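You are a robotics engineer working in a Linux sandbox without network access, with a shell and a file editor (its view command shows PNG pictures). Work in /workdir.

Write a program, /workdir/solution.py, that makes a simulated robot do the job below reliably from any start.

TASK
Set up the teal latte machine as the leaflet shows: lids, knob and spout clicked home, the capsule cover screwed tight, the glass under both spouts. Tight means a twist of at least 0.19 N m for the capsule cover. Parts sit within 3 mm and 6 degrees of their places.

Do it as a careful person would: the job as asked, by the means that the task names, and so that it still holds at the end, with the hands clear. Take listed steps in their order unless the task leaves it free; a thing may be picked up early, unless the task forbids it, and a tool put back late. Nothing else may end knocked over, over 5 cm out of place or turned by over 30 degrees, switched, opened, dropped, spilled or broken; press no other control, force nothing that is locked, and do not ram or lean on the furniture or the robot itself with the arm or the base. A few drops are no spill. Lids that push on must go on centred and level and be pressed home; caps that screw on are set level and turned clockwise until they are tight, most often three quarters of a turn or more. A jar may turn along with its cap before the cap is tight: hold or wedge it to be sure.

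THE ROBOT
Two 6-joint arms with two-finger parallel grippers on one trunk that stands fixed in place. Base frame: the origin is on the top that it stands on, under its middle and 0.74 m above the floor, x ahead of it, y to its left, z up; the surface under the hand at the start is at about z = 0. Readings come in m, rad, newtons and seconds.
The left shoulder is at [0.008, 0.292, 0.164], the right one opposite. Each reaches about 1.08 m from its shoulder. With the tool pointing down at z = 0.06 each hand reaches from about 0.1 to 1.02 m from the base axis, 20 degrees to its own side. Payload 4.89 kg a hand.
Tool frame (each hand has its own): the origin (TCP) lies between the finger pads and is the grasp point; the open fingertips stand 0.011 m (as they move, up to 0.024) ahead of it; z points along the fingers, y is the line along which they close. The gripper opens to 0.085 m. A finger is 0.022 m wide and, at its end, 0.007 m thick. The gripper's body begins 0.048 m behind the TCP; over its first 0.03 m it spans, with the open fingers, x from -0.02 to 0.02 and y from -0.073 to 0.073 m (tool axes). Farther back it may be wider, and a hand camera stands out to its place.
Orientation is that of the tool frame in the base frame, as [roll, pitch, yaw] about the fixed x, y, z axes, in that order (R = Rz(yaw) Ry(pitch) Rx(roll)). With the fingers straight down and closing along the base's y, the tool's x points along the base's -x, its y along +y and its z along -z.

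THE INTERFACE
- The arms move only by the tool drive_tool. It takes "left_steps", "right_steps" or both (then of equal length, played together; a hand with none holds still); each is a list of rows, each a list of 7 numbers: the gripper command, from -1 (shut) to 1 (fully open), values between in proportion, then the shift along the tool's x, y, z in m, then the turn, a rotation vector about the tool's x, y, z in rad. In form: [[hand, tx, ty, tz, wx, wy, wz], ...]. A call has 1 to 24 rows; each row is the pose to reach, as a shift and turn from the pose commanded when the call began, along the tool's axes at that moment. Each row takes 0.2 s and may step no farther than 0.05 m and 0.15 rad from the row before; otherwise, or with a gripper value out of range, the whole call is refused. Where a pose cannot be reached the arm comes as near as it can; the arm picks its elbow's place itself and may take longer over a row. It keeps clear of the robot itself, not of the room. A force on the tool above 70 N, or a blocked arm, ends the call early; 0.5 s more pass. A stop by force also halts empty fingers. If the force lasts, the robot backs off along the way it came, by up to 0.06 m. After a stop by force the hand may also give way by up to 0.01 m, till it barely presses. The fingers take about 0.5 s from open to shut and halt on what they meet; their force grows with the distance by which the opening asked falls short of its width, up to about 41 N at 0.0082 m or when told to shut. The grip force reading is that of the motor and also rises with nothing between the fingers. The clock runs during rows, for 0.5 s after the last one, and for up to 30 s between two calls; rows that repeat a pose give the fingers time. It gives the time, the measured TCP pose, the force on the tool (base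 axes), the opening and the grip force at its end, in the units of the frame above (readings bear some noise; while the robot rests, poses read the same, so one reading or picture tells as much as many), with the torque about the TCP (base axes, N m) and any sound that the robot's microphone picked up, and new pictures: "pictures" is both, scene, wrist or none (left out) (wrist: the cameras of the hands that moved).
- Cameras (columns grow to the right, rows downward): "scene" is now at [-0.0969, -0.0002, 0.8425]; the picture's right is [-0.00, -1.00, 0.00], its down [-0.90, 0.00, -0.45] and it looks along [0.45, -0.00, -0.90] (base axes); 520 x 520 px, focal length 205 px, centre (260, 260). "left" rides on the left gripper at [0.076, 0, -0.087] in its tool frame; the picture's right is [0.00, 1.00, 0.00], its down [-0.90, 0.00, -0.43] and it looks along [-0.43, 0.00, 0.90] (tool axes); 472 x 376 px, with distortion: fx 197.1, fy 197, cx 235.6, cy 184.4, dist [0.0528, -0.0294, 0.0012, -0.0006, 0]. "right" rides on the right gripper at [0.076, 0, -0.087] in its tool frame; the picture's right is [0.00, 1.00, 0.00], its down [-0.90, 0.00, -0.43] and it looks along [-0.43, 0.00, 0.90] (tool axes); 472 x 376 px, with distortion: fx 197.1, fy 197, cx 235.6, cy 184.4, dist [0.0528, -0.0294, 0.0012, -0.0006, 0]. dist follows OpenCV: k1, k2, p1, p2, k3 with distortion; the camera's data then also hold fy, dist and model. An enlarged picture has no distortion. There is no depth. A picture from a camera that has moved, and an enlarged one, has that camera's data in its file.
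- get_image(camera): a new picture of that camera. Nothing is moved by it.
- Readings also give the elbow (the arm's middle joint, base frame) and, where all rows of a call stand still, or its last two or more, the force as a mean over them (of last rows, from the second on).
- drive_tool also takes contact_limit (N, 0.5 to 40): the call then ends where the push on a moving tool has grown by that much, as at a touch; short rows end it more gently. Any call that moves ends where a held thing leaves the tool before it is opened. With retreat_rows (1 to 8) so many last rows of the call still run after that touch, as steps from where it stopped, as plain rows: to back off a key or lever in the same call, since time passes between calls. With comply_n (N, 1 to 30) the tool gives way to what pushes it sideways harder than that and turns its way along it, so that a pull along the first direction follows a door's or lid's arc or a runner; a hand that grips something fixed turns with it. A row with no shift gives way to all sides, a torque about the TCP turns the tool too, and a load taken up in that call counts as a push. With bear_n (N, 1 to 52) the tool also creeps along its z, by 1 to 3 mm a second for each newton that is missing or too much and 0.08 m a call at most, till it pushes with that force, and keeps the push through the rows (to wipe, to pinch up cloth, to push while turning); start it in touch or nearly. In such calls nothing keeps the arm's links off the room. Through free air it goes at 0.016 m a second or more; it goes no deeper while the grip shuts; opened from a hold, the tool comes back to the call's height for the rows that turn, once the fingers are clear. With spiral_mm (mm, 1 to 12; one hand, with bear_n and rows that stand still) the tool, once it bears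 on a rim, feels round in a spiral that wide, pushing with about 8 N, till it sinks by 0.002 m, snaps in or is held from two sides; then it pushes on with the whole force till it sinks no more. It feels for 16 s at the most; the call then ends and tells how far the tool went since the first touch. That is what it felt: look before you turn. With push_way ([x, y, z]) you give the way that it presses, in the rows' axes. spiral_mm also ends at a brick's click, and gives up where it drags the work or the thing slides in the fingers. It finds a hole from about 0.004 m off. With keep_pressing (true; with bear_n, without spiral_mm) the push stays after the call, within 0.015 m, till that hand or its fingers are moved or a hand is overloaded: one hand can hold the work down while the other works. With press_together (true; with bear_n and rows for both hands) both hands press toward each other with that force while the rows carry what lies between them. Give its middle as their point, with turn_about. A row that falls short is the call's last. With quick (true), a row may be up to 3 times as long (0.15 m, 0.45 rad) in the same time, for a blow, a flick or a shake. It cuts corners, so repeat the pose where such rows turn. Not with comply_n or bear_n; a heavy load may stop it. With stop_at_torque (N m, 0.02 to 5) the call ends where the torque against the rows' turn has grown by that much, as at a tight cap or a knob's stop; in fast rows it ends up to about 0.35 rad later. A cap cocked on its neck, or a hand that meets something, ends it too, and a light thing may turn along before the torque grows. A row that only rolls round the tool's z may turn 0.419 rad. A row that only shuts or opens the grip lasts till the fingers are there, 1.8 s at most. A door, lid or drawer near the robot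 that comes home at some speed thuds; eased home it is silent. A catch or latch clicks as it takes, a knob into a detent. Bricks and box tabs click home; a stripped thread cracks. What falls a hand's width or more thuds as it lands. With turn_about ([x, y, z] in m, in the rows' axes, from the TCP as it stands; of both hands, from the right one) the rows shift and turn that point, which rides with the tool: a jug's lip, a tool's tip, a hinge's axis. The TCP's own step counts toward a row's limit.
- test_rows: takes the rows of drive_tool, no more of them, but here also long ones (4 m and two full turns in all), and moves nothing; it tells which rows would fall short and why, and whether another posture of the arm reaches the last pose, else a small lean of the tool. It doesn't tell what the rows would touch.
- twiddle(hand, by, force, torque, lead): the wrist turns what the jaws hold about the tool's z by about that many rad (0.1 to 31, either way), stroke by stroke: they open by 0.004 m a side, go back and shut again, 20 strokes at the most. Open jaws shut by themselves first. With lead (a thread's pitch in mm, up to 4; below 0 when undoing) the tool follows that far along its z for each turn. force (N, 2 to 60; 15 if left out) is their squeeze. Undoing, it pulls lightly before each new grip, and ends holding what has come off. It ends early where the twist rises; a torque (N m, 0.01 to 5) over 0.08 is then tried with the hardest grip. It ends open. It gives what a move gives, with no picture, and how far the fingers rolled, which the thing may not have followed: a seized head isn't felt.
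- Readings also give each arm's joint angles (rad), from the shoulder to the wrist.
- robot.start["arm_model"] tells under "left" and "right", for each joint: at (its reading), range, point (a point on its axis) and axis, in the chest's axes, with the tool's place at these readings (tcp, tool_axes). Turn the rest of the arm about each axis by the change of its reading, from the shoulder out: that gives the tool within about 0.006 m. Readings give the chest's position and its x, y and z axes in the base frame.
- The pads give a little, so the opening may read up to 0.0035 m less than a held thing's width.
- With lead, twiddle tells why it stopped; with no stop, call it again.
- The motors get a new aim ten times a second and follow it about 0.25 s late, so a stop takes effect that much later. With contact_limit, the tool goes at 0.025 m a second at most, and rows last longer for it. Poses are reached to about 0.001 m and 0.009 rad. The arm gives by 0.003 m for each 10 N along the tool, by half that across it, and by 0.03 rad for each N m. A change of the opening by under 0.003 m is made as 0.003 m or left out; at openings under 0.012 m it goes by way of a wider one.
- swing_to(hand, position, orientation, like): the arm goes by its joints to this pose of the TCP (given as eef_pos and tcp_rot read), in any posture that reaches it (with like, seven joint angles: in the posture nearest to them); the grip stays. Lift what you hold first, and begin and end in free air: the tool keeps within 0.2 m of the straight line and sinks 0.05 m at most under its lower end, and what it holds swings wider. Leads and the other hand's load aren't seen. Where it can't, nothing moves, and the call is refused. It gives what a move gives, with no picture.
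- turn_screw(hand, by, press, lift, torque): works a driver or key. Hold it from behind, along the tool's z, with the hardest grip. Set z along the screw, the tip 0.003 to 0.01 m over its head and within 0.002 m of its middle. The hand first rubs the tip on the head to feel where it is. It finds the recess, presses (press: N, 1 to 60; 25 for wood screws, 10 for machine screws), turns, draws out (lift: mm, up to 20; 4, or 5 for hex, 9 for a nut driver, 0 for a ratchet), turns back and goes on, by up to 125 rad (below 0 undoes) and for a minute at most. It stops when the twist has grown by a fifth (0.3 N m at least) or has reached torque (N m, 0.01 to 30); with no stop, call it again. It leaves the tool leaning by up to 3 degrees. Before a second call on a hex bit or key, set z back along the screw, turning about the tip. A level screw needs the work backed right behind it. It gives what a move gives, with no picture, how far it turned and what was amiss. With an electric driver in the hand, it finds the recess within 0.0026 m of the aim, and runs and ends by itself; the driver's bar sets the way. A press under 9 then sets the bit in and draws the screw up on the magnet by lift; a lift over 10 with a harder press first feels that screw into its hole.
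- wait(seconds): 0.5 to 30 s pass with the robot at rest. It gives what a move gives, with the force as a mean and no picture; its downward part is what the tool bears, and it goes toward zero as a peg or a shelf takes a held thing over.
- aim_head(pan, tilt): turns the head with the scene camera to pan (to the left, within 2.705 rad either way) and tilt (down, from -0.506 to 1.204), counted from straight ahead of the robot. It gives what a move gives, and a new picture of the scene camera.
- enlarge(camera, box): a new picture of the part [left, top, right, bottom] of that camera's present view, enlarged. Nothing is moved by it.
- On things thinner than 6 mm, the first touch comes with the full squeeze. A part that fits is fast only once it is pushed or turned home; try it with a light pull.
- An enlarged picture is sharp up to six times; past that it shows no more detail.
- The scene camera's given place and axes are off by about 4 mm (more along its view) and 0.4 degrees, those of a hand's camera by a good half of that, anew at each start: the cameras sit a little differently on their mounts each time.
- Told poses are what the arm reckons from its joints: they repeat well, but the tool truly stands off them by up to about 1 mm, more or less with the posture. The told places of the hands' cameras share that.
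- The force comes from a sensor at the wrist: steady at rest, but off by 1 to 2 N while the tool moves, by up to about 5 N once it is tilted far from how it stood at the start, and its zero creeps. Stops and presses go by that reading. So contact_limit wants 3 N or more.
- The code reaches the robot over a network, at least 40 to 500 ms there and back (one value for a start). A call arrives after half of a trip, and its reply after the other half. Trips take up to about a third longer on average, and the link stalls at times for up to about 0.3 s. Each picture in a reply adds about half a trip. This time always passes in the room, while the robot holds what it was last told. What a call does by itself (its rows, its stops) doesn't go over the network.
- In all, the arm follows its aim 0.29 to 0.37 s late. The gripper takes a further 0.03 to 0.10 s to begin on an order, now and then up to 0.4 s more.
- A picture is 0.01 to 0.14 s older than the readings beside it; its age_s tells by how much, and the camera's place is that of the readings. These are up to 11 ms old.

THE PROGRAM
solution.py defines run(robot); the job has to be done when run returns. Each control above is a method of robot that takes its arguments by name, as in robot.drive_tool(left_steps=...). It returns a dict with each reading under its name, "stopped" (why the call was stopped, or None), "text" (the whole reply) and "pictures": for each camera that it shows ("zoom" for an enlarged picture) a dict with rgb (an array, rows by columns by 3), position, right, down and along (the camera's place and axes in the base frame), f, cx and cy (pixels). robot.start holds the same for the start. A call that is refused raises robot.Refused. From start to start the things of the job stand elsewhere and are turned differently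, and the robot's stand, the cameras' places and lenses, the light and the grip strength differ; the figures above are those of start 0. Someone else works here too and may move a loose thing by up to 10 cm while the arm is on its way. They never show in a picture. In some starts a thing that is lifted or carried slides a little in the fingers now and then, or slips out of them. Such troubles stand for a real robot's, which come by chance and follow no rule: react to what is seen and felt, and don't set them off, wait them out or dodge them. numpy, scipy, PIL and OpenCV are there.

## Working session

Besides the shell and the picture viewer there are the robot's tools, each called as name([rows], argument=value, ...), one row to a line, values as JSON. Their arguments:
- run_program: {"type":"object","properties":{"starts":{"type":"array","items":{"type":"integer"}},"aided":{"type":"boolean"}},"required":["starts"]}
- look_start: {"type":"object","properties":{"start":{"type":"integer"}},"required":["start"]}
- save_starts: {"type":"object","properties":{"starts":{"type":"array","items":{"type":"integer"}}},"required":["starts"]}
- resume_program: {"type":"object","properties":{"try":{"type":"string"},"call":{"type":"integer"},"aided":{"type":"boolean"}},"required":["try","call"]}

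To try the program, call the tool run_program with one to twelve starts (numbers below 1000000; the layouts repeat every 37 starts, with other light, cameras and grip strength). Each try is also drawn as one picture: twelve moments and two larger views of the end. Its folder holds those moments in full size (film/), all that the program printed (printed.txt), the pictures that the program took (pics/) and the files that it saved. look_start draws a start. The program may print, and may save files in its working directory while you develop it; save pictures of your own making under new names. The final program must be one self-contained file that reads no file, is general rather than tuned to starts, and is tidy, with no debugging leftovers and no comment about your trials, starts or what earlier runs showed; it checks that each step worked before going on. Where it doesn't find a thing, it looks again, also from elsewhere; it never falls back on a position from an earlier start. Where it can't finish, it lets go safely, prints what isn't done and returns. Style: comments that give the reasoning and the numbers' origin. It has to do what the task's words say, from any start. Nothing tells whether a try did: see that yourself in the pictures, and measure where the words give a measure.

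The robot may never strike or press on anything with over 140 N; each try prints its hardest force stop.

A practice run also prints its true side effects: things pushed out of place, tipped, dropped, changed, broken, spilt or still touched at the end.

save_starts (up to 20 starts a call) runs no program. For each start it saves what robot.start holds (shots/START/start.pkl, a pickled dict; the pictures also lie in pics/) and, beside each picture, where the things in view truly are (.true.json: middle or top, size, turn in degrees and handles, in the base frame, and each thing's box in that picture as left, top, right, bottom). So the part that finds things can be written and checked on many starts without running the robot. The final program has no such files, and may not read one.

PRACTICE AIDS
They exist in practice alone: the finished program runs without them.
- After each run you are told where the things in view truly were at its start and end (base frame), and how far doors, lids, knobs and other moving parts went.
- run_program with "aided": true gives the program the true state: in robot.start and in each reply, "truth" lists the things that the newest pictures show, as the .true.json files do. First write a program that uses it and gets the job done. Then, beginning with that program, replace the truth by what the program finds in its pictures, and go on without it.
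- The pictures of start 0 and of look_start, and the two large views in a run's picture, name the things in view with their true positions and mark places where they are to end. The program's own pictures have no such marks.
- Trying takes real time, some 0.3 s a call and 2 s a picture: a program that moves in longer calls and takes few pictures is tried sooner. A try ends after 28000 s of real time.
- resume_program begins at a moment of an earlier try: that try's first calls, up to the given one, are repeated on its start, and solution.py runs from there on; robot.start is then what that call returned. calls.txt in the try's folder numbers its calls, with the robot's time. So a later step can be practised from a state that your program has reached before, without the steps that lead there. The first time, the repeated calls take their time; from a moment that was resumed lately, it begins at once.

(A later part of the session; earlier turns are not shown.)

```bash
cd /workdir && cat src/g_cell.py src/h_plan.py
```

```text
# -------------------------------------------------------------- the robot

class Trouble(Exception):
    """A step has not worked; the text tells what was seen or felt."""


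class Hand(Arm):
    """An arm with its latest readings, its camera, and what it holds: (part, its pose in the tool)."""

    def __init__(self, side, start):
        super().__init__(start['arm_model'][side]['point'][0])
        self.side = side
        self.opening = .085
        self.load = None
        self.read(start)
        self.camera = Camera(start['pictures'][side], self.pose)

    def read(self, reply):
        self.pose = shift(*reply[self.side + '_eef_pos'])
        self.pose[:3, :3] = Rotation.from_euler('xyz', reply[self.side + '_tcp_rot']).as_matrix()
        self.joints = np.delete(reply[self.side + '_joint angles'], 2)
        self.width = float(np.clip(reply[self.side + '_gripper_width'], 0, .085))
        self.force = np.array(reply[self.side + '_contact_force'], float)

    @property
    def load_pose(self):
        return self.pose @ self.load[1]

    @property
    def pads_yaw(self):
        """The heading of the pads' faces, across the line along which they close."""
        return math.atan2(-self.pose[0, 1], self.pose[1, 1])

    def carrying_to(self, pose):
        """The tool pose that brings the load to this pose."""
        return pose @ inv(self.load[1])


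class Camera:
    """A camera's lens and whole picture, and how it rides on its carrier: as told, and the correction to that."""

    def __init__(self, picture, carrier):
        self.whole = {key: picture[key] for key in ('rgb', 'f', 'cx', 'cy')}
        told = shift(*picture['position'])
        told[:3, :3] = Rotation.from_matrix(np.transpose([picture[k] for k in ('right', 'down', 'along')])).as_matrix()
        self.on_carrier = inv(carrier) @ told
        self.mount = np.zeros(6)


def eased(length):
    """Stops from 0 to 1 along a way that is this many full steps long, slower at both ends.

    The last stop comes twice: the arm lags by a third of a second, and readings are wanted at rest.
    """
    speeds = [min(1., .35 * (k + 1)) for k in range(int(length / 2) + 3)]
    count = next(n for n in range(1, len(speeds) + 1) if 2 * sum(speeds[:n]) >= length)
    steps = np.array(speeds[:count] + speeds[count - 1::-1] + [0])
    return np.cumsum(steps) / steps.sum()


class Cell:
    """The robot, and where the things are thought to be."""

    def __init__(self, robot):
        self.robot = robot
        self.hands = [Hand('left', robot.start), Hand('right', robot.start)]
        self.scene = Camera(robot.start['pictures']['scene'], np.eye(4))
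        self.places = {BENCH: np.eye(4), MAST: np.eye(4)}
        self.seated = []
        # The parts that have fallen at some time, and so may lie in any attitude.
        self.dropped = set()
        # (thing, pose) for where a missing thing may be: still to be looked at, and looked at in vain.
        self.hunches, self.tried = [], []
        # Where to search first. The arms' feet hide most from the scene camera.
        self.trail = [hand.base * hand.mirror for hand in self.hands]
        # Whether the part in work has clicked home or has been screwed tight.
        self.fast = False
        # After one hard stop, every move is made slowly and ends at a touch.
        self.wary = False

    def call(self, control, **arguments):
        try:
            reply = getattr(self.robot, control)(**arguments)
        except self.robot.Refused as refusal:
            raise Trouble(f'{control} was refused: {refusal}') from refusal
        for hand in self.hands:
            if hand.side + '_eef_pos' in reply:
                hand.read(reply)
        self.fast |= 'snap' in reply['text']
        self.wary |= 'passed its limit' in str(reply['stopped'])
        for hand in self.hands:
            # Shut on a load, the fingers stand some 8 mm wider than they are asked to.
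            gone = 'left the tool' in str(reply['stopped']) and hand.side + '_steps' in arguments
            if hand.load and (gone or hand.width < hand.opening + MM):
                part, pose, hand.load = hand.load[0], hand.load_pose, None
                # It has fallen into its seat, if it was over that, or else onto the bench.
                seat = self.places[part.host] @ part.seat if part.host in self.places else np.eye(4)
                over = norm(seat[:2, 3] - pose[:2, 3]) < .03
                self.dropped.add(part)
                self.lose(part, standing(*pose[:2, 3], yaw_of(pose), over * seat[2, 3]))
                raise Trouble(f'the {part.name} has slipped out of the fingers')
        return reply

    def other(self, hand):
        return self.hands[hand is self.hands[0]]

    def missing(self):
        held = [hand.load[0] for hand in self.hands if hand.load]
        return [thing for thing in (MACHINE, BLOCK, *PARTS) if thing not in (*self.places, *self.seated, *held)]

    def attitudes(self, things):
        """(thing, rest, span of headings) for each way in which these things may stand or lie."""
        return [(thing, *rest) for thing in things for rest in thing.rests + thing.falls * (thing in self.dropped)]

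    def lose(self, thing, pose):
        """Give up a thing's place, with those of the parts on it, and search from this pose on."""
        stuck = [part for part in IN_BLOCK if part not in self.seated]
        for lost in (thing, *{MACHINE: self.seated, BLOCK: stuck}.get(thing, ())):
            self.places.pop(lost, None)
        self.hunches.append((thing, pose))
        self.trail = [pose[:3, 3]]

    def open_hunches(self):
        """The hunches that are still worth a look; the block's holes count among them."""
        holes = [(part, self.places[BLOCK] @ hole) for part, hole in IN_BLOCK.items()
                 if BLOCK in self.places and part not in self.dropped]
        return [(thing, pose) for thing, pose in holes + self.hunches
                if thing in self.missing() and vacant(thing, pose, self.places)
                and not any(other is thing and alike(thing, pose, there) for other, there in self.tried)]

    def with_seated(self, places):
        """Add to these places those of the parts that sit on the machine."""
        for part in self.seated:
            if part.host in places:
                places.setdefault(part, places[part.host] @ part.seat)
        return places

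    def space(self, hand, beside=True):
        """The hand's room among all that is known or suspected, with the other arm beside it or not."""
        places = self.with_seated({**dict(self.open_hunches()[::-1]), **self.places})
        return Space(hand, places, self.other(hand), self.other(hand).joints if beside else None)

    def drive(self, hand, poses, **options):
        """Play these tool poses as rows. Gives the last reply, at the first stop at the latest."""
        origin = hand.pose
        for first in range(0, len(poses), 24):
            steps = [inv(origin) @ pose for pose in poses[first:first + 24]]
            rows = [[hand.opening / .0425 - 1, *map(float, step[:3, 3]), *map(float, rotvec(step))] for step in steps]
            reply = self.call('drive_tool', **{hand.side + '_steps': rows}, **options)
            if reply['stopped']:
                break
            origin = origin @ steps[-1]
        return reply

    def line(self, hand, goal, step=.02, **options):
        """Go straight to the goal, by at most this step (m) a row."""
        way = inv(hand.pose) @ goal
        length = max(norm(way[:3, 3]) / step, norm(rotvec(way)) / .1)
        return self.drive(hand, [between(hand.pose, goal, share) for share in eased(length)], **options)

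    def go(self, hand, goal, step=.02, **options):
        """Go straight to the goal, where nothing should be in the way."""
        self.arrive(hand, goal, self.line(hand, goal, step, **(self.guard() | options)))

    def guard(self):
        """15 N is well above what the wrist's sensor is off by in a tilted, moving hand."""
        return dict(contact_limit=15) if self.wary else {}

    def arrive(self, hand, goal, reply):
        if reply['stopped']:
            raise Trouble(f'the {hand.side} hand was {reply["stopped"].split(";")[0]}')
        if norm(hand.pose[:3, 3] - goal[:3, 3]) > .01:
            raise Trouble(f'the {hand.side} hand fell short of its goal')

    def settle(self, hand, goal, point=(0, 0, 0), within=.2 * MM):
        """Work off what the joints' play leaves between the goal and this point of the tool."""
        for _ in range(4):
            if norm((apply(goal, point) - apply(hand.pose, point))[:2]) < within:
                break
            self.go(hand, goal)

    def jaws(self, hand, opening):
        hand.opening = float(np.clip(opening, 0, .085))
        self.drive(hand, [hand.pose] * 2)

    def route(self, hand, joints):
        """While a thing's place isn't known, the hand keeps above the tallest."""
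        return self.space(hand).route(hand.joints, joints, hand.width, hand.load, .25 * bool(self.missing()))

    def travel(self, hand, goal, feeling=0.):
        """Go to this tool pose, or to these joint angles, by a way that is clear of everything.

        Within the distance 'feeling' of the goal the hand goes slowly and stops at a touch.
        """
        joints = goal if goal.ndim == 1 else hand.solve(goal)[0]
        if np.abs(joints - hand.joints).max() < .01:
            return
        way = self.route(hand, joints)
        if way is None:
            raise Trouble(f'no free way for the {hand.side} hand')
        points = hand.links(way)[0][:, :3, 3]
        near = np.argmax(np.linalg.norm(points - points[-1], axis=1) < feeling) if feeling else len(way)
        for stretch, guard in ((way[:near + 1], self.guard()), (way[near:], dict(contact_limit=8))):
            if len(stretch) > 1:
                self.follow(hand, stretch, guard)

    def follow(self, hand, way, guard):
        poses = hand.links(way)[0]
        # Rows may step 0.05 m and 0.15 rad; a load is carried more gently.
        lengths = [max(norm(b[:3, 3] - a[:3, 3]) / (.03 if hand.load else .04), norm(rotvec(inv(a) @ b)) / .125)
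                   for a, b in zip(poses, poses[1:])]
        along = np.r_[0, np.cumsum(lengths)]
        stops = eased(along[-1]) * along[-1]
        rows = hand.links(np.transpose([np.interp(stops, along, q) for q in way.T]))[0]
        self.arrive(hand, poses[-1], self.drive(hand, rows, **guard))

    def outlook(self, hand, joints=None, picture=None):
        """What this hand's camera (None: the scene camera) has in sight, as the arm stands or with these joints.

        Without a picture it serves to work out what would show.
        """
        camera, carrier, shapes, balls = hand.camera if hand else self.scene, np.eye(4), [], []
        for each in self.hands:
            supposed = each is hand and joints is not None
            poses, links = each.links(joints if supposed else each.joints)
            pose = poses[0] if supposed else each.pose
            carrier = pose if each is hand else carrier
            balls.append(np.c_[links[0], each.RADII])
            shapes.append((hand_shape(round(each.width, 3)), pose))
            if each.load:
                shapes.append((each.load[0].shape, pose @ each.load[1]))
        return View(picture or camera.whole, carrier @ camera.on_carrier, camera.mount,
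                    self.places, shapes, np.vstack(balls))

    def look(self, hand, points, margin=.012):
        """A picture by this hand's camera (None: the scene camera), enlarged to these points and a margin (m)."""
        view = self.outlook(hand)
        in_camera = apply(inv(view.pose), points)
        pixels, pad = view.pixels(in_camera), margin * view.f / max(in_camera[:, 2].min(), .05)
        low, high = np.clip(pixels.min(0) - pad, 0, view.size), np.clip(pixels.max(0) + pad, 0, view.size)
        # Enlarging by more than six shows no more detail.
        span = view.size * np.clip(((high - low) / view.size).max(), 1 / 6, 1)
        corner = np.clip((low + high - span) / 2, 0, view.size - span)
        box = [int(round(edge)) for edge in (*corner, *(corner + span))]
        reply = self.call('enlarge', camera=hand.side if hand else 'scene', box=box)
        return self.outlook(hand, picture=reply['pictures']['zoom'])


# --------------------------------------------------------------- planning

# rest: the idle arm's joints. tool: the pose, in the part's frame, of the grip as it is turned for taking.
# spot: where on the bench the part goes (None: into its seat), spin: how it is turned there.
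Plan = namedtuple('Plan', 'cost part hand rest grip tool spot spin')

# Room between each finger and a part, on the way to it and from it.
PLAY = 6 * MM
# The tray is let into its bay this far out, so that the fingers stay in front of the machine.
TRAY_OUT = 26 * MM
# An idle arm holds its hand high: (pan in degrees towards the middle, lift, elbow).
RESTS = np.array([(pan * DEG, lift, elbow, lift + elbow, math.pi / 2, 0) for pan, lift, elbow in
                  ((0, -.25, 1.7), (0, -.7, 1.95), (-25, -.25, 1.7), (-25, -.7, 1.95), (20, -.15, 1.55), (25, -.7, 1.95),
                   (0, -.15, 1.35), (0, -1.05, 2.05), (25, -1.05, 2.05), (50, -1.05, 2.05), (20, .15, .9),
                   (45, -.1, 1.), (45, .25, .75), (45, -.4, 1.1), (60, -.05, .75), (60, .3, .5), (75, 0, .6))])


def opened(width):
    return min(.085, width + 2 * PLAY)


def chain(corners, count):
    """Poses along the straight lines between these."""
    return [corners[0]] + [between(a, b, k / count) for a, b in zip(corners, corners[1:]) for k in range(1, count + 1)]


def hover(part, pose, tool):
    """The tool above its grip on a part, with the fingertips 35 mm higher than the part."""
    tool = pose @ tool
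    return raised(tool, part.shape.heights(pose)[1] + .035 - apply(tool, (0, 0, fingertip(.085)))[2])


def backed(tool):
    """The tool drawn back so far that its fingers are clear of what they held."""
    return tool @ shift(z=-.05)


class Planner(Cell):
    """Works out which hand takes a part, how, and what has to make way first."""

    def __init__(self, robot):
        super().__init__(robot)
        self.failures = Counter()

    def loose(self, places):
        return {part: places[part] for part in PARTS if part in places and part not in self.seated + list(IN_BLOCK)}

    def seat_of(self, part, host=None):
        """Where the hand lets go of a part, by its host's place or by this pose of the host."""
        seat = (self.places[part.host] if host is None else host) @ part.seat
        return seat @ shift(y=-TRAY_OUT) if part is TRAY else seat

    def way_in(self, part, goal):
        """A part's poses on its way to a goal: where it is looked at, just before it enters, and there."""
        def off(front, height):
            return shift(*self.places[MACHINE][:3, :3] @ (0, -front, height)) @ goal

        if on_bench(part, goal):
            return [raised(goal, .04), raised(goal, 4 * MM), goal]
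        if part is GLASS:
            # It slides in from the front, sinking as it goes: the milk spout passes only 5 mm over its rim.
            return [off(.08, 4.5 * MM), off(0, 2 * MM), goal]
        # The hand is too tall to lift the grid straight over the tray, under the machine's head.
        return [off(.02 * (part is GRID), part.depth + .035), off(0, part.depth + 3 * MM), goal]

    def tray_push(self, hand, places):
        """The shut fingers' poses above the tray's front, before it, and where it is home; or None."""
        machine, fingers = self.places[MACHINE], hand_balls(0)[0]
        ways = []
        for lean, spin in itertools.product((12, 22), (0, 45, -45, 90, -90)):
            tool = tool_at((3 * MM, 0, .018), 90 * DEG, lean * DEG, 0) @ turn(z=spin * DEG)
            middles = apply(tool, fingers[:, :3])
            foremost = (middles[:, 1] + fingers[:, 3])[middles[:, 2] < .032].max()
            ways.append([machine @ shift(0, -.082 - foremost - front, height) @ tool
                         for front, height in ((TRAY_OUT + 6 * MM, .05), (TRAY_OUT + 6 * MM, 0), (0, 0))])
        space = Space(hand, without(places, TRAY), self.other(hand), None)
        gaps = space.line_gaps([chain(way, 3) for way in ways], 0)
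        return ways[gaps.argmax()] if gaps.max() > 3 * MM else None

    def fingertip_press(self, hand, part):
        """The shut fingers' poses above a part's top and on it; or None."""
        top, ways = apply(self.places[part], (0, 0, part.height)), []
        for tilt, yaw in itertools.product((0, 12, -12, 25, -25), range(0, 360, 30)):
            # A tilted hand presses with the lower corner of its pads, 11 mm off their middle.
            tool = tool_at(top, yaw * DEG, tilt * DEG, 0) @ shift(x=-11 * MM * np.sign(tilt))
            ways.append([raised(tool, .03), tool])
        gaps = Space(hand, without(self.places, part), self.other(hand), self.other(hand).joints).line_gaps(ways, 0)
        costs = np.arange(len(ways)) // 12 + .2 * np.abs(hand.solve([way[0] for way in ways]) - hand.joints).sum(1)
        costs = np.where(gaps > 3 * MM, costs + .01 / np.maximum(gaps, 1e-4), np.inf)
        return ways[costs.argmin()] if np.isfinite(costs.min()) else None

    def rests(self, hand):
        """The postures in which this arm may idle, its present one first."""
        rests = RESTS[self.space(hand, beside=False).gaps(RESTS, .085, hand.load) > .012]
        return sorted(rests, key=lambda rest: np.abs(rest - hand.joints).max() > .05) or [hand.joints]

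    def options(self, part, pose, grips, places, line):
        """For each hand and each grip that has room along line(tool): the cost, the part's turn, and the line.

        'pose' is where the part is when it is taken or let go.
        """
        spaces = {hand: Space(hand, without(places, part), self.other(hand), None) for hand in self.hands}
        out = {}
        for grip in grips:
            # The fingers come from above, and they close level on a part that lies.
            rises = [(pose @ spin @ grip.tool)[2] for spin in part.turns]
            spins = [spin for spin, rise in zip(part.turns, rises)
                     if rise[2] < -.3 and (abs(rise[1]) < .1 or not fallen(pose))]
            lines = [line(spin @ grip.tool) for spin in spins]
            for hand in self.hands if lines else ():
                gaps = spaces[hand].line_gaps(lines, opened(grip.width))
                pan, _, elbow, _, _, roll = hand.solve([poses[-1] for poses in lines]).T
                strain = .15 * np.abs(roll) + 3 * np.maximum(np.abs(elbow - 1.7) - .7, 0) + 1.5 * np.maximum(pan - .8, 0)
                costs = np.where(gaps > 2.5 * MM, .02 / np.maximum(gaps, 1e-4) + strain, np.inf)
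                best = costs.argmin()
                if np.isfinite(costs[best]):
                    out[hand, grip] = costs[best], spins[best], lines[best]
        return out

    def takes(self, part, places):
        pose = places[part]
        return self.options(part, pose, part.fallen_grips if fallen(pose) else part.grips, places,
                            lambda tool: chain([hover(part, pose, tool), pose @ tool], 3))

    def puts(self, part, goal, places, takes):
        """The options for bringing a part to a goal, among these pairs of a hand and a grip."""
        way = chain(self.way_in(part, goal), 3)
        hulls = np.array([apply(pose, part.shape.hull) for pose in way])
        if clearance(hulls, self.loose(without(places, part))).min() < 4 * MM:
            return {}
        if not on_bench(part, goal):
            # The cover is turned about the tool's axis, and a push across that axis bends the wrist.
            steepest = 0 if part is COVER else 15 if part.catch and part not in IN_BLOCK else 90
            hands = [hand for hand in self.hands if part is not TRAY or self.tray_push(hand, places)]
            takes = [(hand, grip) for hand, grip in takes if hand in hands and grip.tilt <= steepest]
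        out = self.options(part, goal, dict.fromkeys(grip for _, grip in takes), places,
                           lambda tool: [pose @ tool for pose in way] + [backed(goal @ tool)])
        return {pair: out[pair] for pair in takes if pair in out}

    def plan(self, part, spot=None, taken=None):
        """The best way to bring a part to this spot, or else to its seat; or None.

        It is taken from its place, unless it has been taken by an earlier plan.
        """
        goal = self.seat_of(part) if spot is None else spot
        takes = ({(taken.hand, taken.grip): (0, taken.tool @ inv(taken.grip.tool), [taken.hand.pose])} if taken
                 else self.takes(part, self.places))
        plans, beside = [], {}
        for (hand, grip), put in self.puts(part, goal, self.places, takes).items():
            if hand not in beside:
                beside[hand] = [(rest, Space(hand, {}, self.other(hand), rest)) for rest in self.rests(self.other(hand))]
            take = takes[hand, grip]
            cost = take[0] + put[0] + grip.cost + self.failures[hand, grip] ** 2 + self.failures[hand, part]
            joints = hand.solve(take[2] + put[2])
            clear = ((order, rest) for order, (rest, space) in enumerate(beside[hand])
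                     if space.gaps(joints, .085).min() > 5 * MM)
            plans += [Plan(cost + .3 * order, part, hand, rest, grip, take[1] @ grip.tool, spot, put[1] @ inv(take[1]))
                      for order, rest in itertools.islice(clear, 2)]
        for plan in sorted(plans, key=lambda plan: plan.cost)[:8]:
            hand = plan.hand
            above, entry = hand.solve([takes[hand, plan.grip][2][0], self.way_in(part, goal @ plan.spin)[0] @ plan.tool])
            there, back = (Space(hand, places, self.other(hand), plan.rest)
                           for places in (self.places, without(self.places, part)))
            if ((taken or there.route(hand.joints, above, .085) is not None)
                    and back.route(above, entry, plan.grip.width, (part, inv(plan.tool))) is not None):
                return plan
        return None

    def spots(self, part, here, rest):
        """Poses in which a part may wait on the bench in this rest, the roomiest and those nearest to 'here' first."""
        radius = np.hypot(*apply(rest, part.shape.hull)[:, :2].T).max()
        points = np.array([(x, y, .01) for x in np.arange(.1, .53, .02) for y in np.arange(-.44, .47, .02)])
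        room = clearance(points, without(self.places, part, BENCH)) - radius
        for hand in self.hands:
            # The shoulder sweeps 0.22 m round the arm's foot.
            room = np.minimum(room, np.hypot(*(points - hand.base * hand.mirror)[:, :2].T) - .2 - radius / 2)
        # The lane in front of the bay stays free for the tray, the grid and the glass.
        machine = self.places.get(MACHINE, np.eye(4))
        u, v = apply(inv(machine), points)[:, :2].T
        room = np.minimum(room, np.maximum(np.abs(u) - .06, -v - .17) - radius)
        away = np.hypot(*(points - here[:3, 3])[:, :2].T)
        merit = np.minimum(room, .07) - .04 * away
        yaws = (0, 90, 45, -45, 180, -90, 135, -135)[:8 if fallen(rest) else 4 if len(part.turns) < 3 else 1]
        for _ in range(5):
            best = points[merit.argmax()]
            if room[merit.argmax()] < .015:
                return
            for yaw in yaws:
                yield standing(*best[:2], yaw_of(machine) + yaw * DEG) @ rest
            merit[np.hypot(*(points - best)[:, :2].T) < .07] = -1

    def aside(self, part, helps, rest=np.eye(4)):
        """A plan that sets a loose part down on a free spot where it helps; or None."""
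        takes = self.takes(part, self.places)
        for spot in self.spots(part, self.places[part], rest) if takes else ():
            plan = self.puts(part, spot, self.places, takes) and helps({**self.places, part: spot}) and self.plan(part, spot)
            if plan:
                return plan
        return None

    def parking(self, hand):
        """A pose on the bench at which this hand can set down what it holds; or None."""
        part, held = hand.load[0], (hand, Grip(inv(hand.load[1]), hand.width, 0, 0))
        for rest in [np.eye(4)] + [rest for rest, _ in part.falls]:
            for spot in self.spots(part, hand.load_pose, rest):
                for _, spin, _ in self.puts(part, spot, self.places, [held]).values():
                    if self.route(hand, hand.solve(hand.carrying_to(self.way_in(part, spot @ spin)[0]))[0]) is not None:
                        return spot @ spin
        return None

    def reaches(self, part, goal, places):
        """Whether one grip serves both to take a part and to bring it to a goal."""
        return bool(self.puts(part, goal, places, self.takes(part, places)))

    def righting(self, part):
        """A plan that turns a fallen part towards its feet, or lays it where that can be done; or None."""
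        lean = lean_of(self.places[part])
        rests = sorted((rest for rest, _ in part.rests[:1] + part.falls), key=lean_of)
        higher = [rest for rest in rests if lean_of(rest) < lean - .1]

        def onward(places):
            goals = [standing(*places[part][:2, 3], yaw * 90 * DEG) @ rest for rest in higher for yaw in range(4)]
            return any(self.reaches(part, goal, places) for goal in goals or [self.seat_of(part)])

        for rest in rests:
            plan = lean_of(rest) < lean + .1 and self.aside(part, bool if lean_of(rest) < lean - .1 else onward, rest)
            if plan:
                return plan
        return None

    def detour(self, part):
        """A plan for a move to a free spot that brings this part nearer to its seat; or None.

        The part itself may wait there, turned for a better grip, or what stands in its way.
        """
        goal = self.seat_of(part)

        def direct(places):
            return self.reaches(part, goal, places)

        def by_a_spot(places):
            return bool(self.takes(part, places)
                        and self.puts(part, goal, places, list(itertools.product(self.hands, part.grips))))

        if fallen(self.places[part]):
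            plan = self.righting(part)
        else:
            plan = part not in IN_BLOCK and by_a_spot(self.places) and self.aside(part, direct)
        if plan:
            return plan
        # What is in the way shows when the loose parts are put back, the farthest first, on a bare bench.
        loose = self.loose(without(self.places, part))
        places, blocking = without(self.places, *loose), []
        works = direct if direct(places) else by_a_spot
        ends = np.array([self.places[part][:2, 3], goal[:2, 3]])
        nearest = sorted(loose, key=lambda other: np.hypot(*(ends - loose[other][:2, 3]).T).min())
        for other in nearest[::-1] if works(places) else ():
            if works({**places, other: loose[other]}):
                places[other] = loose[other]
            else:
                blocking.insert(0, other)
        # If those are hemmed in themselves, their neighbours go first.
        for other in blocking + [other for other in nearest[:4] if blocking and other not in blocking]:
            plan = self.aside(other, lambda after: works({**places, other: after[other]}))
            if plan:
                return plan
        return None
```

```bash
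cd /workdir && cat src/i_look.py
```

```text
# -------------------------------------------------------------- surveying

# A square of the bench, to be searched in one picture, and the places of such squares.
PATCH = Thing('patch', Shape().mark(110, 110, 0, 10).mark(55, 55, 0, 10))
PATCHES = [shift(x, y) for x in (.1, .3, .5) for y in (-.42, -.22, -.02, .18, .36, .54)]
# From this merit on, a guess is worth a close look.
HUNCH = .33


class Surveyor(Planner):
    """Finds the things: the scene camera gives hunches, which a hand's camera confirms."""

    def __init__(self, robot):
        super().__init__(robot)
        self.ready = False
        self.unfound = set()

    def retire(self, *hands):
        for hand in hands:
            self.travel(hand, self.rests(hand)[0])

    # --- looking

    def middle_view(self):
        """The scene camera's view of the middle of the bench, up to the leaflet's height."""
        return self.look(None, [(x, y, z) for x, z in ((.2, 0), (.72, .38)) for y in (-.3, .32)], 0)

    def tiles(self):
        """The scene camera's view of the whole bench, in six pictures that overlap."""
        return [self.look(None, [(x + a, y + b, 0) for a in (-.17, .17) for b in (-.19, .19)], 0)
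                for x in (.15, .45) for y in (-.34, .02, .38)]

    def glance(self, thing, pose, hands, margin):
        """A picture of a thing by the first of these cameras that has it in sight as it stands; or None."""
        for hand in hands:
            view = self.outlook(hand)
            sight = view.pose[:3, 3] - pose[:3, 3]
            # At six times, a hand's camera has 1.8 pixels to the millimetre at 0.65 m.
            near = hand is None or norm(sight) < min(.65, 1.5 * sight[2])
            if near and visible(view, thing.shape, pose) > (.6 if thing is MACHINE else .9):
                return self.look(hand, apply(pose, thing.shape.hull), margin)
        return None

    def eye_at(self, hand, point, distance, heading, slant):
        """The tool pose from which the hand's camera looks at this point, this far off the vertical.

        The point is put 15 degrees above the picture's middle, where the fingers don't hide it.
        """
        sight = unit(hand.camera.on_carrier[:3, :3] @ (0, -math.tan(15 * DEG), 1))
        tool = turn(z=heading) @ turn(y=math.pi - slant + math.asin(-sight[0]))
        return shift(*point) @ tool @ shift(*-(hand.camera.on_carrier[:3, 3] + distance * sight))

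    def go_and_see(self, hand, thing, pose, margin, headings=np.arange(8) * 45 * DEG, distance=.38):
        """A picture of a thing from the place that shows most of it for the least way; or None."""
        self.retire(self.other(hand))
        points = apply(pose, thing.shape.hull)
        # Seen from 24 degrees off the vertical, both the top and the sides of a thing show well.
        slants, headings = np.transpose(list(itertools.product(np.array([24, 12, 36]) * DEG, headings)))
        joints = hand.solve([self.eye_at(hand, (points.min(0) + points.max(0)) / 2, distance, heading, slant)
                             for slant, heading in zip(slants, headings)])
        free = self.space(hand).gaps(joints, hand.width, hand.load) > .025
        ways = np.abs(joints - hand.joints) @ (1, 1, 1, .5, .5, .3) + 4 * np.abs(slants - 24 * DEG)
        merits = {k: visible(self.outlook(hand, joints[k]), thing.shape, pose) - .02 * ways[k]
                  for k in np.flatnonzero(free)}
        for k in sorted(merits, key=merits.get, reverse=True)[:3]:
            if merits[k] > .2 and self.route(hand, joints[k]) is not None:
                self.travel(hand, joints[k])
                return self.look(hand, points, margin)
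        return None

    def close_look(self, thing, pose, margin):
        """A picture of a thing by a hand's camera, a free and near one if it can be; or None."""
        hands = sorted(self.hands, key=lambda hand: (bool(hand.load), norm(hand.base * hand.mirror - pose[:3, 3])))
        return (self.glance(thing, pose, hands, margin)
                or next(filter(None, (self.go_and_see(hand, thing, pose, margin) for hand in hands)), None))

    # --- the cameras' mounts

    def calibrate(self, hand):
        """Find how the hand's camera really sits, from views of the machine from three sides."""
        machine = self.places[MACHINE]
        headings = yaw_of(machine) + (90 - hand.mirror[1] * np.array([0, -80, 80])) * DEG
        views = list(filter(None, (self.go_and_see(hand, MACHINE, machine, .02, heading + np.array([0, -.3, .3]), .33)
                                   for heading in headings)))
        terms = [(view, MACHINE.shape, lambda x, view=view: inv(view.told @ nudge(x[6:])) @ machine @ nudge(x[:6]))
                 for view in views]
        spread = np.r_[(10, 10, .3, .03, .03, 1.5) * MM_DEG, (3.5, 3.5, 3.5, .25, .25, .25) * MM_DEG]
        x = fit(terms, spread, (20, 14, 10, 7, 5, 3, 2, 1.2, .8, .8))[0]
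        hand.camera.mount[:] = x[6:]
        self.places[MACHINE] = machine @ nudge(x[:6])
        mets = [refit(view, MACHINE.shape, self.places[MACHINE], AT_MOUTH, (1, .8))[1] for view in views]
        if len(views) < 2 or min(mets) < .35:
            raise Trouble(f'the {hand.side} camera does not show the machine where it was found')

    def get_bearings(self):
        """Find the machine and the leaflet, and by the machine how the three cameras sit."""
        for thing in (MACHINE, LEAFLET, ROOM):
            self.places.pop(thing, None)
        views = [self.middle_view()]
        for hand in (*self.hands, None):
            for worth, thing, pose in candidates(self.attitudes([MACHINE, LEAFLET]), views):
                if worth > FOUND and vacant(thing, pose, self.places):
                    self.places.setdefault(thing, pose)
            if MACHINE in self.places and LEAFLET in self.places:
                break
            if hand is None:
                raise Trouble('the machine and its leaflet are not both in sight')
            self.retire(hand)
            views = [self.middle_view(), self.look(hand, [(.2, -.5, 0), (.2, .5, 0), (.7, 0, .4)], 0)]
        self.places[ROOM] = self.places[LEAFLET]
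        # The hunches keep the shoulders off the tall things while the hands go round the machine.
        self.hunches = []
        self.suspect(self.tiles())
        for hand in self.hands:
            self.calibrate(hand)
        self.retire(*self.hands)
        view, machine = self.middle_view(), self.places[MACHINE]
        mount, met = fit([(view, MACHINE.shape, lambda x: inv(view.told @ nudge(x)) @ machine)],
                         (4, 4, 6, .4, .4, .4) * MM_DEG, (20, 14, 8, 5, 3, 2, 1.2, 1))
        if met < .4:
            raise Trouble('the scene camera does not show the machine where the hands saw it')
        self.scene.mount[:] = mount
        self.places[ROOM] = self.places[LEAFLET] = refit(
            view, LEAFLET.shape, self.places[LEAFLET], (6, 6, .5, .05, .05, .5) * MM_DEG, (10, 7, 5, 3, 2))[0]
        self.ready = True

    # --- keeping track

    def suspect(self, views):
        self.hunches += [(thing, pose) for worth, thing, pose in candidates(self.attitudes(self.missing()), views)
                         if worth > HUNCH]

    def review(self):
        """Someone else works here too: see that what stands loose, and is in sight, has stayed where it was."""
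        for thing, pose in without(self.places, BENCH, MAST, LEAFLET, ROOM).items():
            view = on_bench(thing, pose) and self.glance(thing, pose, [*self.hands, None], .015)
            if view:
                found, met, _ = judge([view], thing, pose)
                if met < .4 or norm(found[:3, 3] - pose[:3, 3]) > 5 * MM:
                    self.lose(thing, pose)

    def follow_hunches(self):
        """Take a close look at each hunch, and keep what that shows."""
        while hunches := self.open_hunches():
            thing, pose = hunches[0]
            view = self.close_look(thing, pose, .04)
            self.tried.append((thing, pose))
            if not view:
                continue
            view.places = without(self.with_seated({**self.places, thing: pose}), thing)
            worth, thing, found = identify(view, self.attitudes(self.missing()), (thing, pose))
            # Far from the picture's middle, only a very good fit is taken without a second look.
            aside = norm((middle_of(thing, found) - middle_of(*hunches[0]))[:2, 3]) > .015
            if worth > (.7 if aside else FOUND):
                self.places[thing] = found
                self.with_seated(self.places)
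            elif aside and worth > HUNCH:
                self.hunches.insert(0, (thing, found))

    def survey(self, part):
        """Know where everything is. What has been searched for in vain is searched for again when its turn comes."""
        if self.ready:
            self.review()
        else:
            self.get_bearings()
        self.follow_hunches()
        sought = set(self.missing()) - self.unfound | {MACHINE, part}
        for patch in [None] + sorted(PATCHES, key=lambda patch: min(norm(patch[:3, 3] - point) for point in self.trail)):
            if not sought & set(self.missing()):
                break
            if patch is None:
                self.retire(*[hand for hand in self.hands if not hand.load])
            self.suspect([self.middle_view(), *self.tiles()] if patch is None
                         else list(filter(None, [self.close_look(PATCH, patch, .03)])))
            self.follow_hunches()
        self.hunches, self.tried, self.unfound = [], [], set(self.missing())
        for thing in {MACHINE, part} & self.unfound:
            # Next time it is also looked for lying down.
            self.dropped.add(thing)
            self.failures[thing] += 1
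            raise Trouble(f'the {thing.name} is nowhere to be seen')
```

```bash
cd /workdir && cat src/j_job.py
```

```text
# ---------------------------------------------------------------- the job

# A shape that lies right has 0.6 to 0.9 of its edges met, one that lies wrong less than half.
SEEN = .5
# Where a part lands on its seat's rim, it is tried at these offsets (m), in steps smaller than the tightest fit.
# The fingers centre it between them, so it is likelier to be off along the pads (x).
PECKS = sorted(((.9 * MM * (i + j % 2 / 2), .8 * MM * j) for i in range(-5, 5) for j in range(-3, 4)),
               key=lambda peck: math.hypot(peck[0] / 1.6, peck[1]))[:40]


class Job(Surveyor):

    # --- measuring

    def measure(self, hand, part):
        """Put a loose part's place right by a close look, or give it up if it isn't there."""
        pose = self.places[part]
        self.places[part], met = locate(self.look(hand, apply(pose, part.shape.hull)), part, pose)
        if met < .45:
            self.lose(part, pose)
            raise Trouble(f'the {part.name} does not show where it was')

    def measure_load(self, hand):
        """See how the load sits in the fingers, where it may have slid. If the picture doesn't tell, touch will."""
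        part, pose = hand.load[0], hand.load_pose
        view = self.look(hand, apply(pose, part.shape.hull), .02)
        x, y, z = apply(hand.pose, (0, 0, fingertip(hand.width) - 7 * MM))
        pads = standing(x, y, hand.pads_yaw, z)
        found, met = seek(view, part.shape, pose, BY_ITS_HEAD if part in IN_BLOCK else IN_HAND, pads)
        if met > .4:
            hand.load = part, inv(hand.pose) @ found

    def measure_seat(self, hand, part):
        """The seat as this camera sees it from here.

        The load is measured from the same place, so the errors of camera and arm cancel out.
        """
        host = self.places[part.host]
        reach = max(part.radius + .015, .045)
        mouth = apply(host @ part.seat, [(x, y, part.depth) for x in (-reach, reach) for y in (-reach, reach)])
        view = self.look(hand, mouth, 0)
        # By itself a dark or a clear host can mislead, so the machine is first fitted with all that sits on it.
        seen = inv(view.pose) @ host
        x, met = fit([(view, thing.shape, lambda x, there=inv(host) @ self.places[thing]: seen @ nudge(x) @ there)
                      for thing in (MACHINE, *self.seated)], AS_A_WHOLE, (5, 3, 2, 1.2, .8, .8))
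        # If the machine has just been found anew, it is this picture that is poor.
        if met < .4 and not self.failures[MACHINE, part]:
            self.failures[MACHINE, part] += 1
            self.lose(MACHINE, self.places[MACHINE])
            raise Trouble('the machine does not show where it was')
        host = host @ nudge(x)
        for shape, spread, reach in ((part.host.shape, WITH_PLAY, 2), (part.socket, AT_MOUTH, 1.2)):
            closer, met = refit(view, shape, host, spread, (reach, 1, .8, .8))
            host = closer if met > SEEN else host
        return self.seat_of(part, host)

    # --- taking

    def take(self, plan):
        part, hand, width = plan.part, plan.hand, plan.grip.width
        self.travel(self.other(hand), plan.rest)
        self.travel(hand, hover(part, self.places[part], plan.tool))
        self.jaws(hand, opened(width))
        self.measure(hand, part)
        goal = self.places[part] @ plan.tool
        self.go(hand, hover(part, self.places[part], plan.tool))
        self.line(hand, goal, contact_limit=5)
        # The lowest grips leave only a millimetre under the fingers, so a touch at the very end is the bench.
        if norm(hand.pose[:3, 3] - goal[:3, 3]) > 3 * MM:
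            self.lose(part, self.places[part])
            raise Trouble(f'the fingers met something on their way down to the {part.name}')
        # Someone may have moved it meanwhile, so the last look comes just before the fingers shut.
        self.measure(hand, part)
        pose = self.places[part]
        self.settle(hand, pose @ plan.tool, within=.4 * MM)
        # The capsule is thin and gets half the squeeze.
        self.jaws(hand, width - (4 * MM if part is CAPSULE else 10 * MM))
        if not hand.opening + MM < hand.width < width + 2 * MM:
            self.jaws(hand, opened(width))
            self.lose(part, pose)
            raise Trouble(f'the fingers did not meet the {part.name}')
        hand.load = part, inv(hand.pose) @ self.places.pop(part)
        self.go(hand, hover(part, pose, plan.tool), .012)
        self.measure_load(hand)

    # --- placing

    def set_down(self, hand, spot):
        """Lower the load onto this spot of the bench, till it touches, and let go."""
        part = hand.load[0]
        self.travel(hand, hand.carrying_to(self.way_in(part, spot)[0]), .05)
        self.line(hand, hand.carrying_to(raised(spot, -.02)), 3 * MM, contact_limit=4)
        # The tube and the spout can't stand, and what is laid on its side may roll or tip.
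        if part in IN_BLOCK:
            self.dropped.add(part)
        try:
            self.let_go(hand)
        finally:
            self.places[part] = kept_level(part, spot, self.places[part])
            if part in self.dropped:
                self.lose(part, self.places[part])

    def put(self, plan):
        part, hand = plan.part, plan.hand
        self.travel(self.other(hand), plan.rest)
        # The machine may have been moved meanwhile, by up to 0.1 m.
        self.travel(hand, hand.carrying_to(self.way_in(part, self.seat_of(part) @ plan.spin)[0]), .11)
        self.measure_load(hand)
        goal = self.measure_seat(hand, part) @ plan.spin
        self.insert(hand, part, goal)
        try:
            if part is COVER:
                self.screw(hand)
            elif part.catch and plan.grip in part.grips:
                # The pads hold some 25 N along them before they slide.
                self.press(hand, 18)
        finally:
            # Whatever goes wrong now, a pull at the part would take its host along.
            self.let_go(hand)
        self.places[part] = goal
        self.finish(hand, part, shift(*self.places[MACHINE][:3, 1] * TRAY_OUT * (part is TRAY)) @ goal)

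    def finish(self, hand, part, home):
        """Bring a part that has entered its seat to this pose, and check it."""
        if part is TRAY:
            self.slide_tray(hand)
        elif part.catch and part is not COVER and not self.fast:
            self.press_with_fingertips(hand, part)
        self.places[part] = home
        self.check(hand, part, home)

    def insert(self, hand, part, goal):
        """Lower the load till it lies in its seat, or on its catch. Where it meets the rim, try beside."""
        def entered():
            """The glass just stands on the grid. Other parts must be about halfway from rim to catch."""
            slack = np.clip(.4 * (part.depth - part.catch), 2 * MM, 5 * MM) if part.depth else 5 * MM
            return hand.load_pose[2, 3] - goal[2, 3] < part.catch + slack

        # A push on the rim of a wide part would tip it in the fingers; a thin stem may rub as it goes in.
        limit = 7 if part in (TUBE, KNOB, SPOUT) else 4
        for peck in PECKS[:1] * 2 + PECKS[1:] * bool(part.depth):
            _, entry, there = self.way_in(part, shift(*apply(turn(z=hand.pads_yaw), (*peck, 0))) @ goal)
            self.go(hand, hand.carrying_to(entry), 8 * MM, contact_limit=5)
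            self.settle(hand, hand.carrying_to(entry), hand.load[1][:3, 3])
            self.line(hand, hand.carrying_to(raised(there, -3 * MM)), 1.5 * MM, contact_limit=limit)
            if not entered():
                self.measure_load(hand)
            if entered():
                return
            self.go(hand, raised(hand.pose, entry[2, 3] - hand.load_pose[2, 3]), 5 * MM)
        raise Trouble(f'the {part.name} does not go into its seat')

    def press(self, hand, force):
        """Push down till there is a click or this force. The arm gives, so that 3 mm add 7 N."""
        start, free, asked = hand.pose, hand.force[2], 0
        while not self.fast and hand.force[2] - free < force and asked < (force / 2 + 3) * MM:
            asked += 3 * MM
            if self.drive(hand, [raised(hand.pose, -k * MM) for k in (1, 2, 3, 3, 3)])['stopped']:
                return
        if asked:
            # Rows count from the pose that was asked for: this only takes the strain off the arm.
            self.line(hand, raised(hand.pose, asked - (start[2, 3] - hand.pose[2, 3])), 4 * MM)

    def press_with_fingertips(self, hand, part):
        """Push a part home from above, with more than the 45 N that the stiffest catch takes."""
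        way = self.fingertip_press(hand, part)
        if way is None:
            raise Trouble(f'no room to press the {part.name} home')
        self.jaws(hand, 0)
        self.travel(hand, way[0])
        for _ in range(2):
            self.go(hand, raised(way[1], 6 * MM), contact_limit=5)
            self.line(hand, raised(way[1], -4 * MM), 1.5 * MM, contact_limit=4)
            self.press(hand, 50)
            self.go(hand, way[0])
            if self.fast:
                return

    def screw(self, hand):
        """Turn the cover till it is tight: 0.3 N m, half as much again as is asked for."""
        rolled = 0
        for _ in range(4):
            text = self.call('twiddle', hand=hand.side, by=6.3, force=25, torque=.3, lead=2)['text']
            rolled += float(re.search(r'rolled: ([-\d.]+)', text)[1])
            if 'torque asked' in text:
                break
        self.fast = 'torque asked' in text and rolled > 1.5 * math.pi
        if not self.fast:
            # Tight after less than three quarters of a turn, it sits cocked; never tight, it has missed the thread.
            self.call('twiddle', hand=hand.side, by=-min(rolled, 9) - 2, force=25, lead=-2)
            raise Trouble('the capsule cover has not run down its thread')

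    def let_go(self, hand):
        if hand.load:
            self.places[hand.load[0]], hand.load = hand.load_pose, None
        self.jaws(hand, opened(hand.width + MM))
        self.go(hand, backed(hand.pose), .012)

    def slide_tray(self, hand):
        way = self.tray_push(hand, self.places)
        if way is None:
            raise Trouble('no room to push the drip tray in')
        above, before, home = way
        self.jaws(hand, 0)
        self.travel(hand, above)
        self.go(hand, before, contact_limit=5)
        self.line(hand, between(before, home, 1.12), 2.5 * MM, contact_limit=5)
        self.go(hand, between(hand.pose, before, .3))
        self.go(hand, raised(hand.pose, .06))

    def check(self, hand, part, goal):
        """See that a part has stayed in its seat, if need be by a second look from elsewhere."""
        if hand.opening < .01:
            self.jaws(hand, .085)
        # The cover's handle may have come to point anywhere.
        spins = part.turns[:12] if part is COVER else [np.eye(4)]
        view = self.look(hand, apply(goal, part.shape.hull))
        for again in (False, True):
            view = again and self.go_and_see(hand, part, goal, .012, distance=.25) or view
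            pose = max((goal @ spin for spin in spins), key=lambda pose: refit(view, part.shape, pose, LET_GO[0])[1])
            found, met = seek(view, part.shape, pose, LET_GO, middle_of(part, pose), doubt=.08)
            off = inv(goal) @ found
            # Without a click, only its height can tell that a part is past its catch. The cover has to be tight.
            past = not part.catch or part is not COVER and off[2, 3] < part.catch / 2
            askew = lean_of(off) if len(part.turns) > 2 else norm(rotvec(off))
            placed = met > .4 and norm(off[:2, 3]) < 2.4 * MM and abs(off[2, 3]) < 3 * MM and askew < 4.5 * DEG
            if placed and past or self.fast and (placed or again):
                # What looks the same turned by half counts as unturned, since further seats go by its axes.
                seat = self.places[part.host] @ part.seat
                self.places[part] = seat @ turn(z=yaw_of(inv(seat) @ found) * (part is COVER))
                self.seated.append(part)
                return
        self.places[part] = found
        if met < SEEN:
            self.lose(part, goal)
        raise Trouble(f'the {part.name} does not sit in its place')

    # --- the whole job

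    def back_off(self):
        """Bring a hand that is among things out into free air: up, back along itself, or out of the bay."""
        for hand in self.hands:
            space = self.space(hand)
            if space.gaps(hand.joints, hand.width, hand.load)[0] < .015 or hand.pose[2, 3] < .12:
                ways = [.07 * UP, -.07 * hand.pose[:3, 2], (-.07, 0, 2 * MM)]
                lines = [chain([hand.pose, shift(*way) @ hand.pose], 5)[1:] for way in ways]
                best = max(lines, key=lambda line: space.gaps(hand.solve(line), hand.width, hand.load).sum())
                self.line(hand, best[-1], .01, contact_limit=10)

    def choose(self, part):
        """The plan that puts a part in, or that makes way for it; if need be, with both arms out of the way."""
        for _ in range(2):
            if plan := self.plan(part) or self.detour(part):
                return plan
            self.retire(*self.hands)
        return None

    def home_of(self, part):
        """Where a part that has entered its seat, and is not held, has to end; or None."""
        for spin in part.turns if part in self.places else ():
            seat = self.places[part.host] @ part.seat
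            x, y, z = apply(inv(seat), self.places[part][:3, 3])
            if (abs(x) < 4 * MM and -4 * MM - TRAY_OUT * (part is TRAY) < y < 4 * MM and z < part.catch + 3 * MM
                    and norm(rotvec(inv(seat @ spin) @ self.places[part])) < 10 * DEG):
                return seat @ spin
        return None

    def hand_on(self, plan, tries):
        """Bring a load to where it was to go, by what is known now; or else set it down, to be taken afresh."""
        onward = self.plan(plan.part, plan.spot, plan) if tries < (4 if plan.part in IN_BLOCK else 2) else None
        if onward and onward.spot is None:
            self.put(onward)
        elif onward:
            self.travel(self.other(plan.hand), onward.rest)
            self.set_down(plan.hand, onward.spot @ onward.spin)
        elif (spot := self.parking(plan.hand)) is not None:
            self.set_down(plan.hand, spot)
        else:
            self.retire(*self.hands)
            raise Trouble(f'no room to set the {plan.part.name} down')

    def install(self, part):
        """Take a part to its seat and bring it home, setting aside what is in the way."""
        plan, tries, troubled, self.fast = None, 0, False, False
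        for _ in range(30):
            try:
                if troubled:
                    self.back_off()
                troubled = False
                self.survey(part)
                if plan and plan.hand.load:
                    self.hand_on(plan, tries)
                # What will not go home at the second time is taken out and put in afresh.
                elif plan and (home := self.home_of(part)) is not None and (self.fast or tries < 2):
                    self.finish(plan.hand, part, home)
                else:
                    plan, tries = self.choose(part), 0
                    if not plan:
                        break
                    self.take(plan)
            except Trouble as trouble:
                print(f'Trouble: {trouble}.')
                troubled, tries = True, tries + 1
                if plan:
                    self.failures.update([(plan.hand, plan.grip), (plan.hand, plan.part)])
                if max(self.failures[MACHINE], self.failures[part]) > 2:
                    break
            if part in self.seated:
                return
        raise Trouble(f'the {part.name} could not be fitted')

    def wind_up(self):
        """Set down what is still held, and bring the hands clear."""
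        self.wary |= bool(self.missing())
        for hand in sorted(self.hands, key=lambda hand: not hand.load):
            try:
                self.back_off()
                if hand.load and (spot := self.parking(hand)) is not None:
                    self.set_down(hand, spot)
                self.retire(hand)
            except Trouble as trouble:
                print(f'Trouble: {trouble}.')


def run(robot):
    job = Job(robot)
    try:
        for part in PARTS:
            job.install(part)
    except Trouble as trouble:
        print(f'Giving up: {trouble}.')
    finally:
        job.wind_up()
    left = [part.name for part in PARTS if part not in job.seated]
    print(f'Not fitted: {", ".join(left)}.' if left else 'The latte machine is set up.')
```

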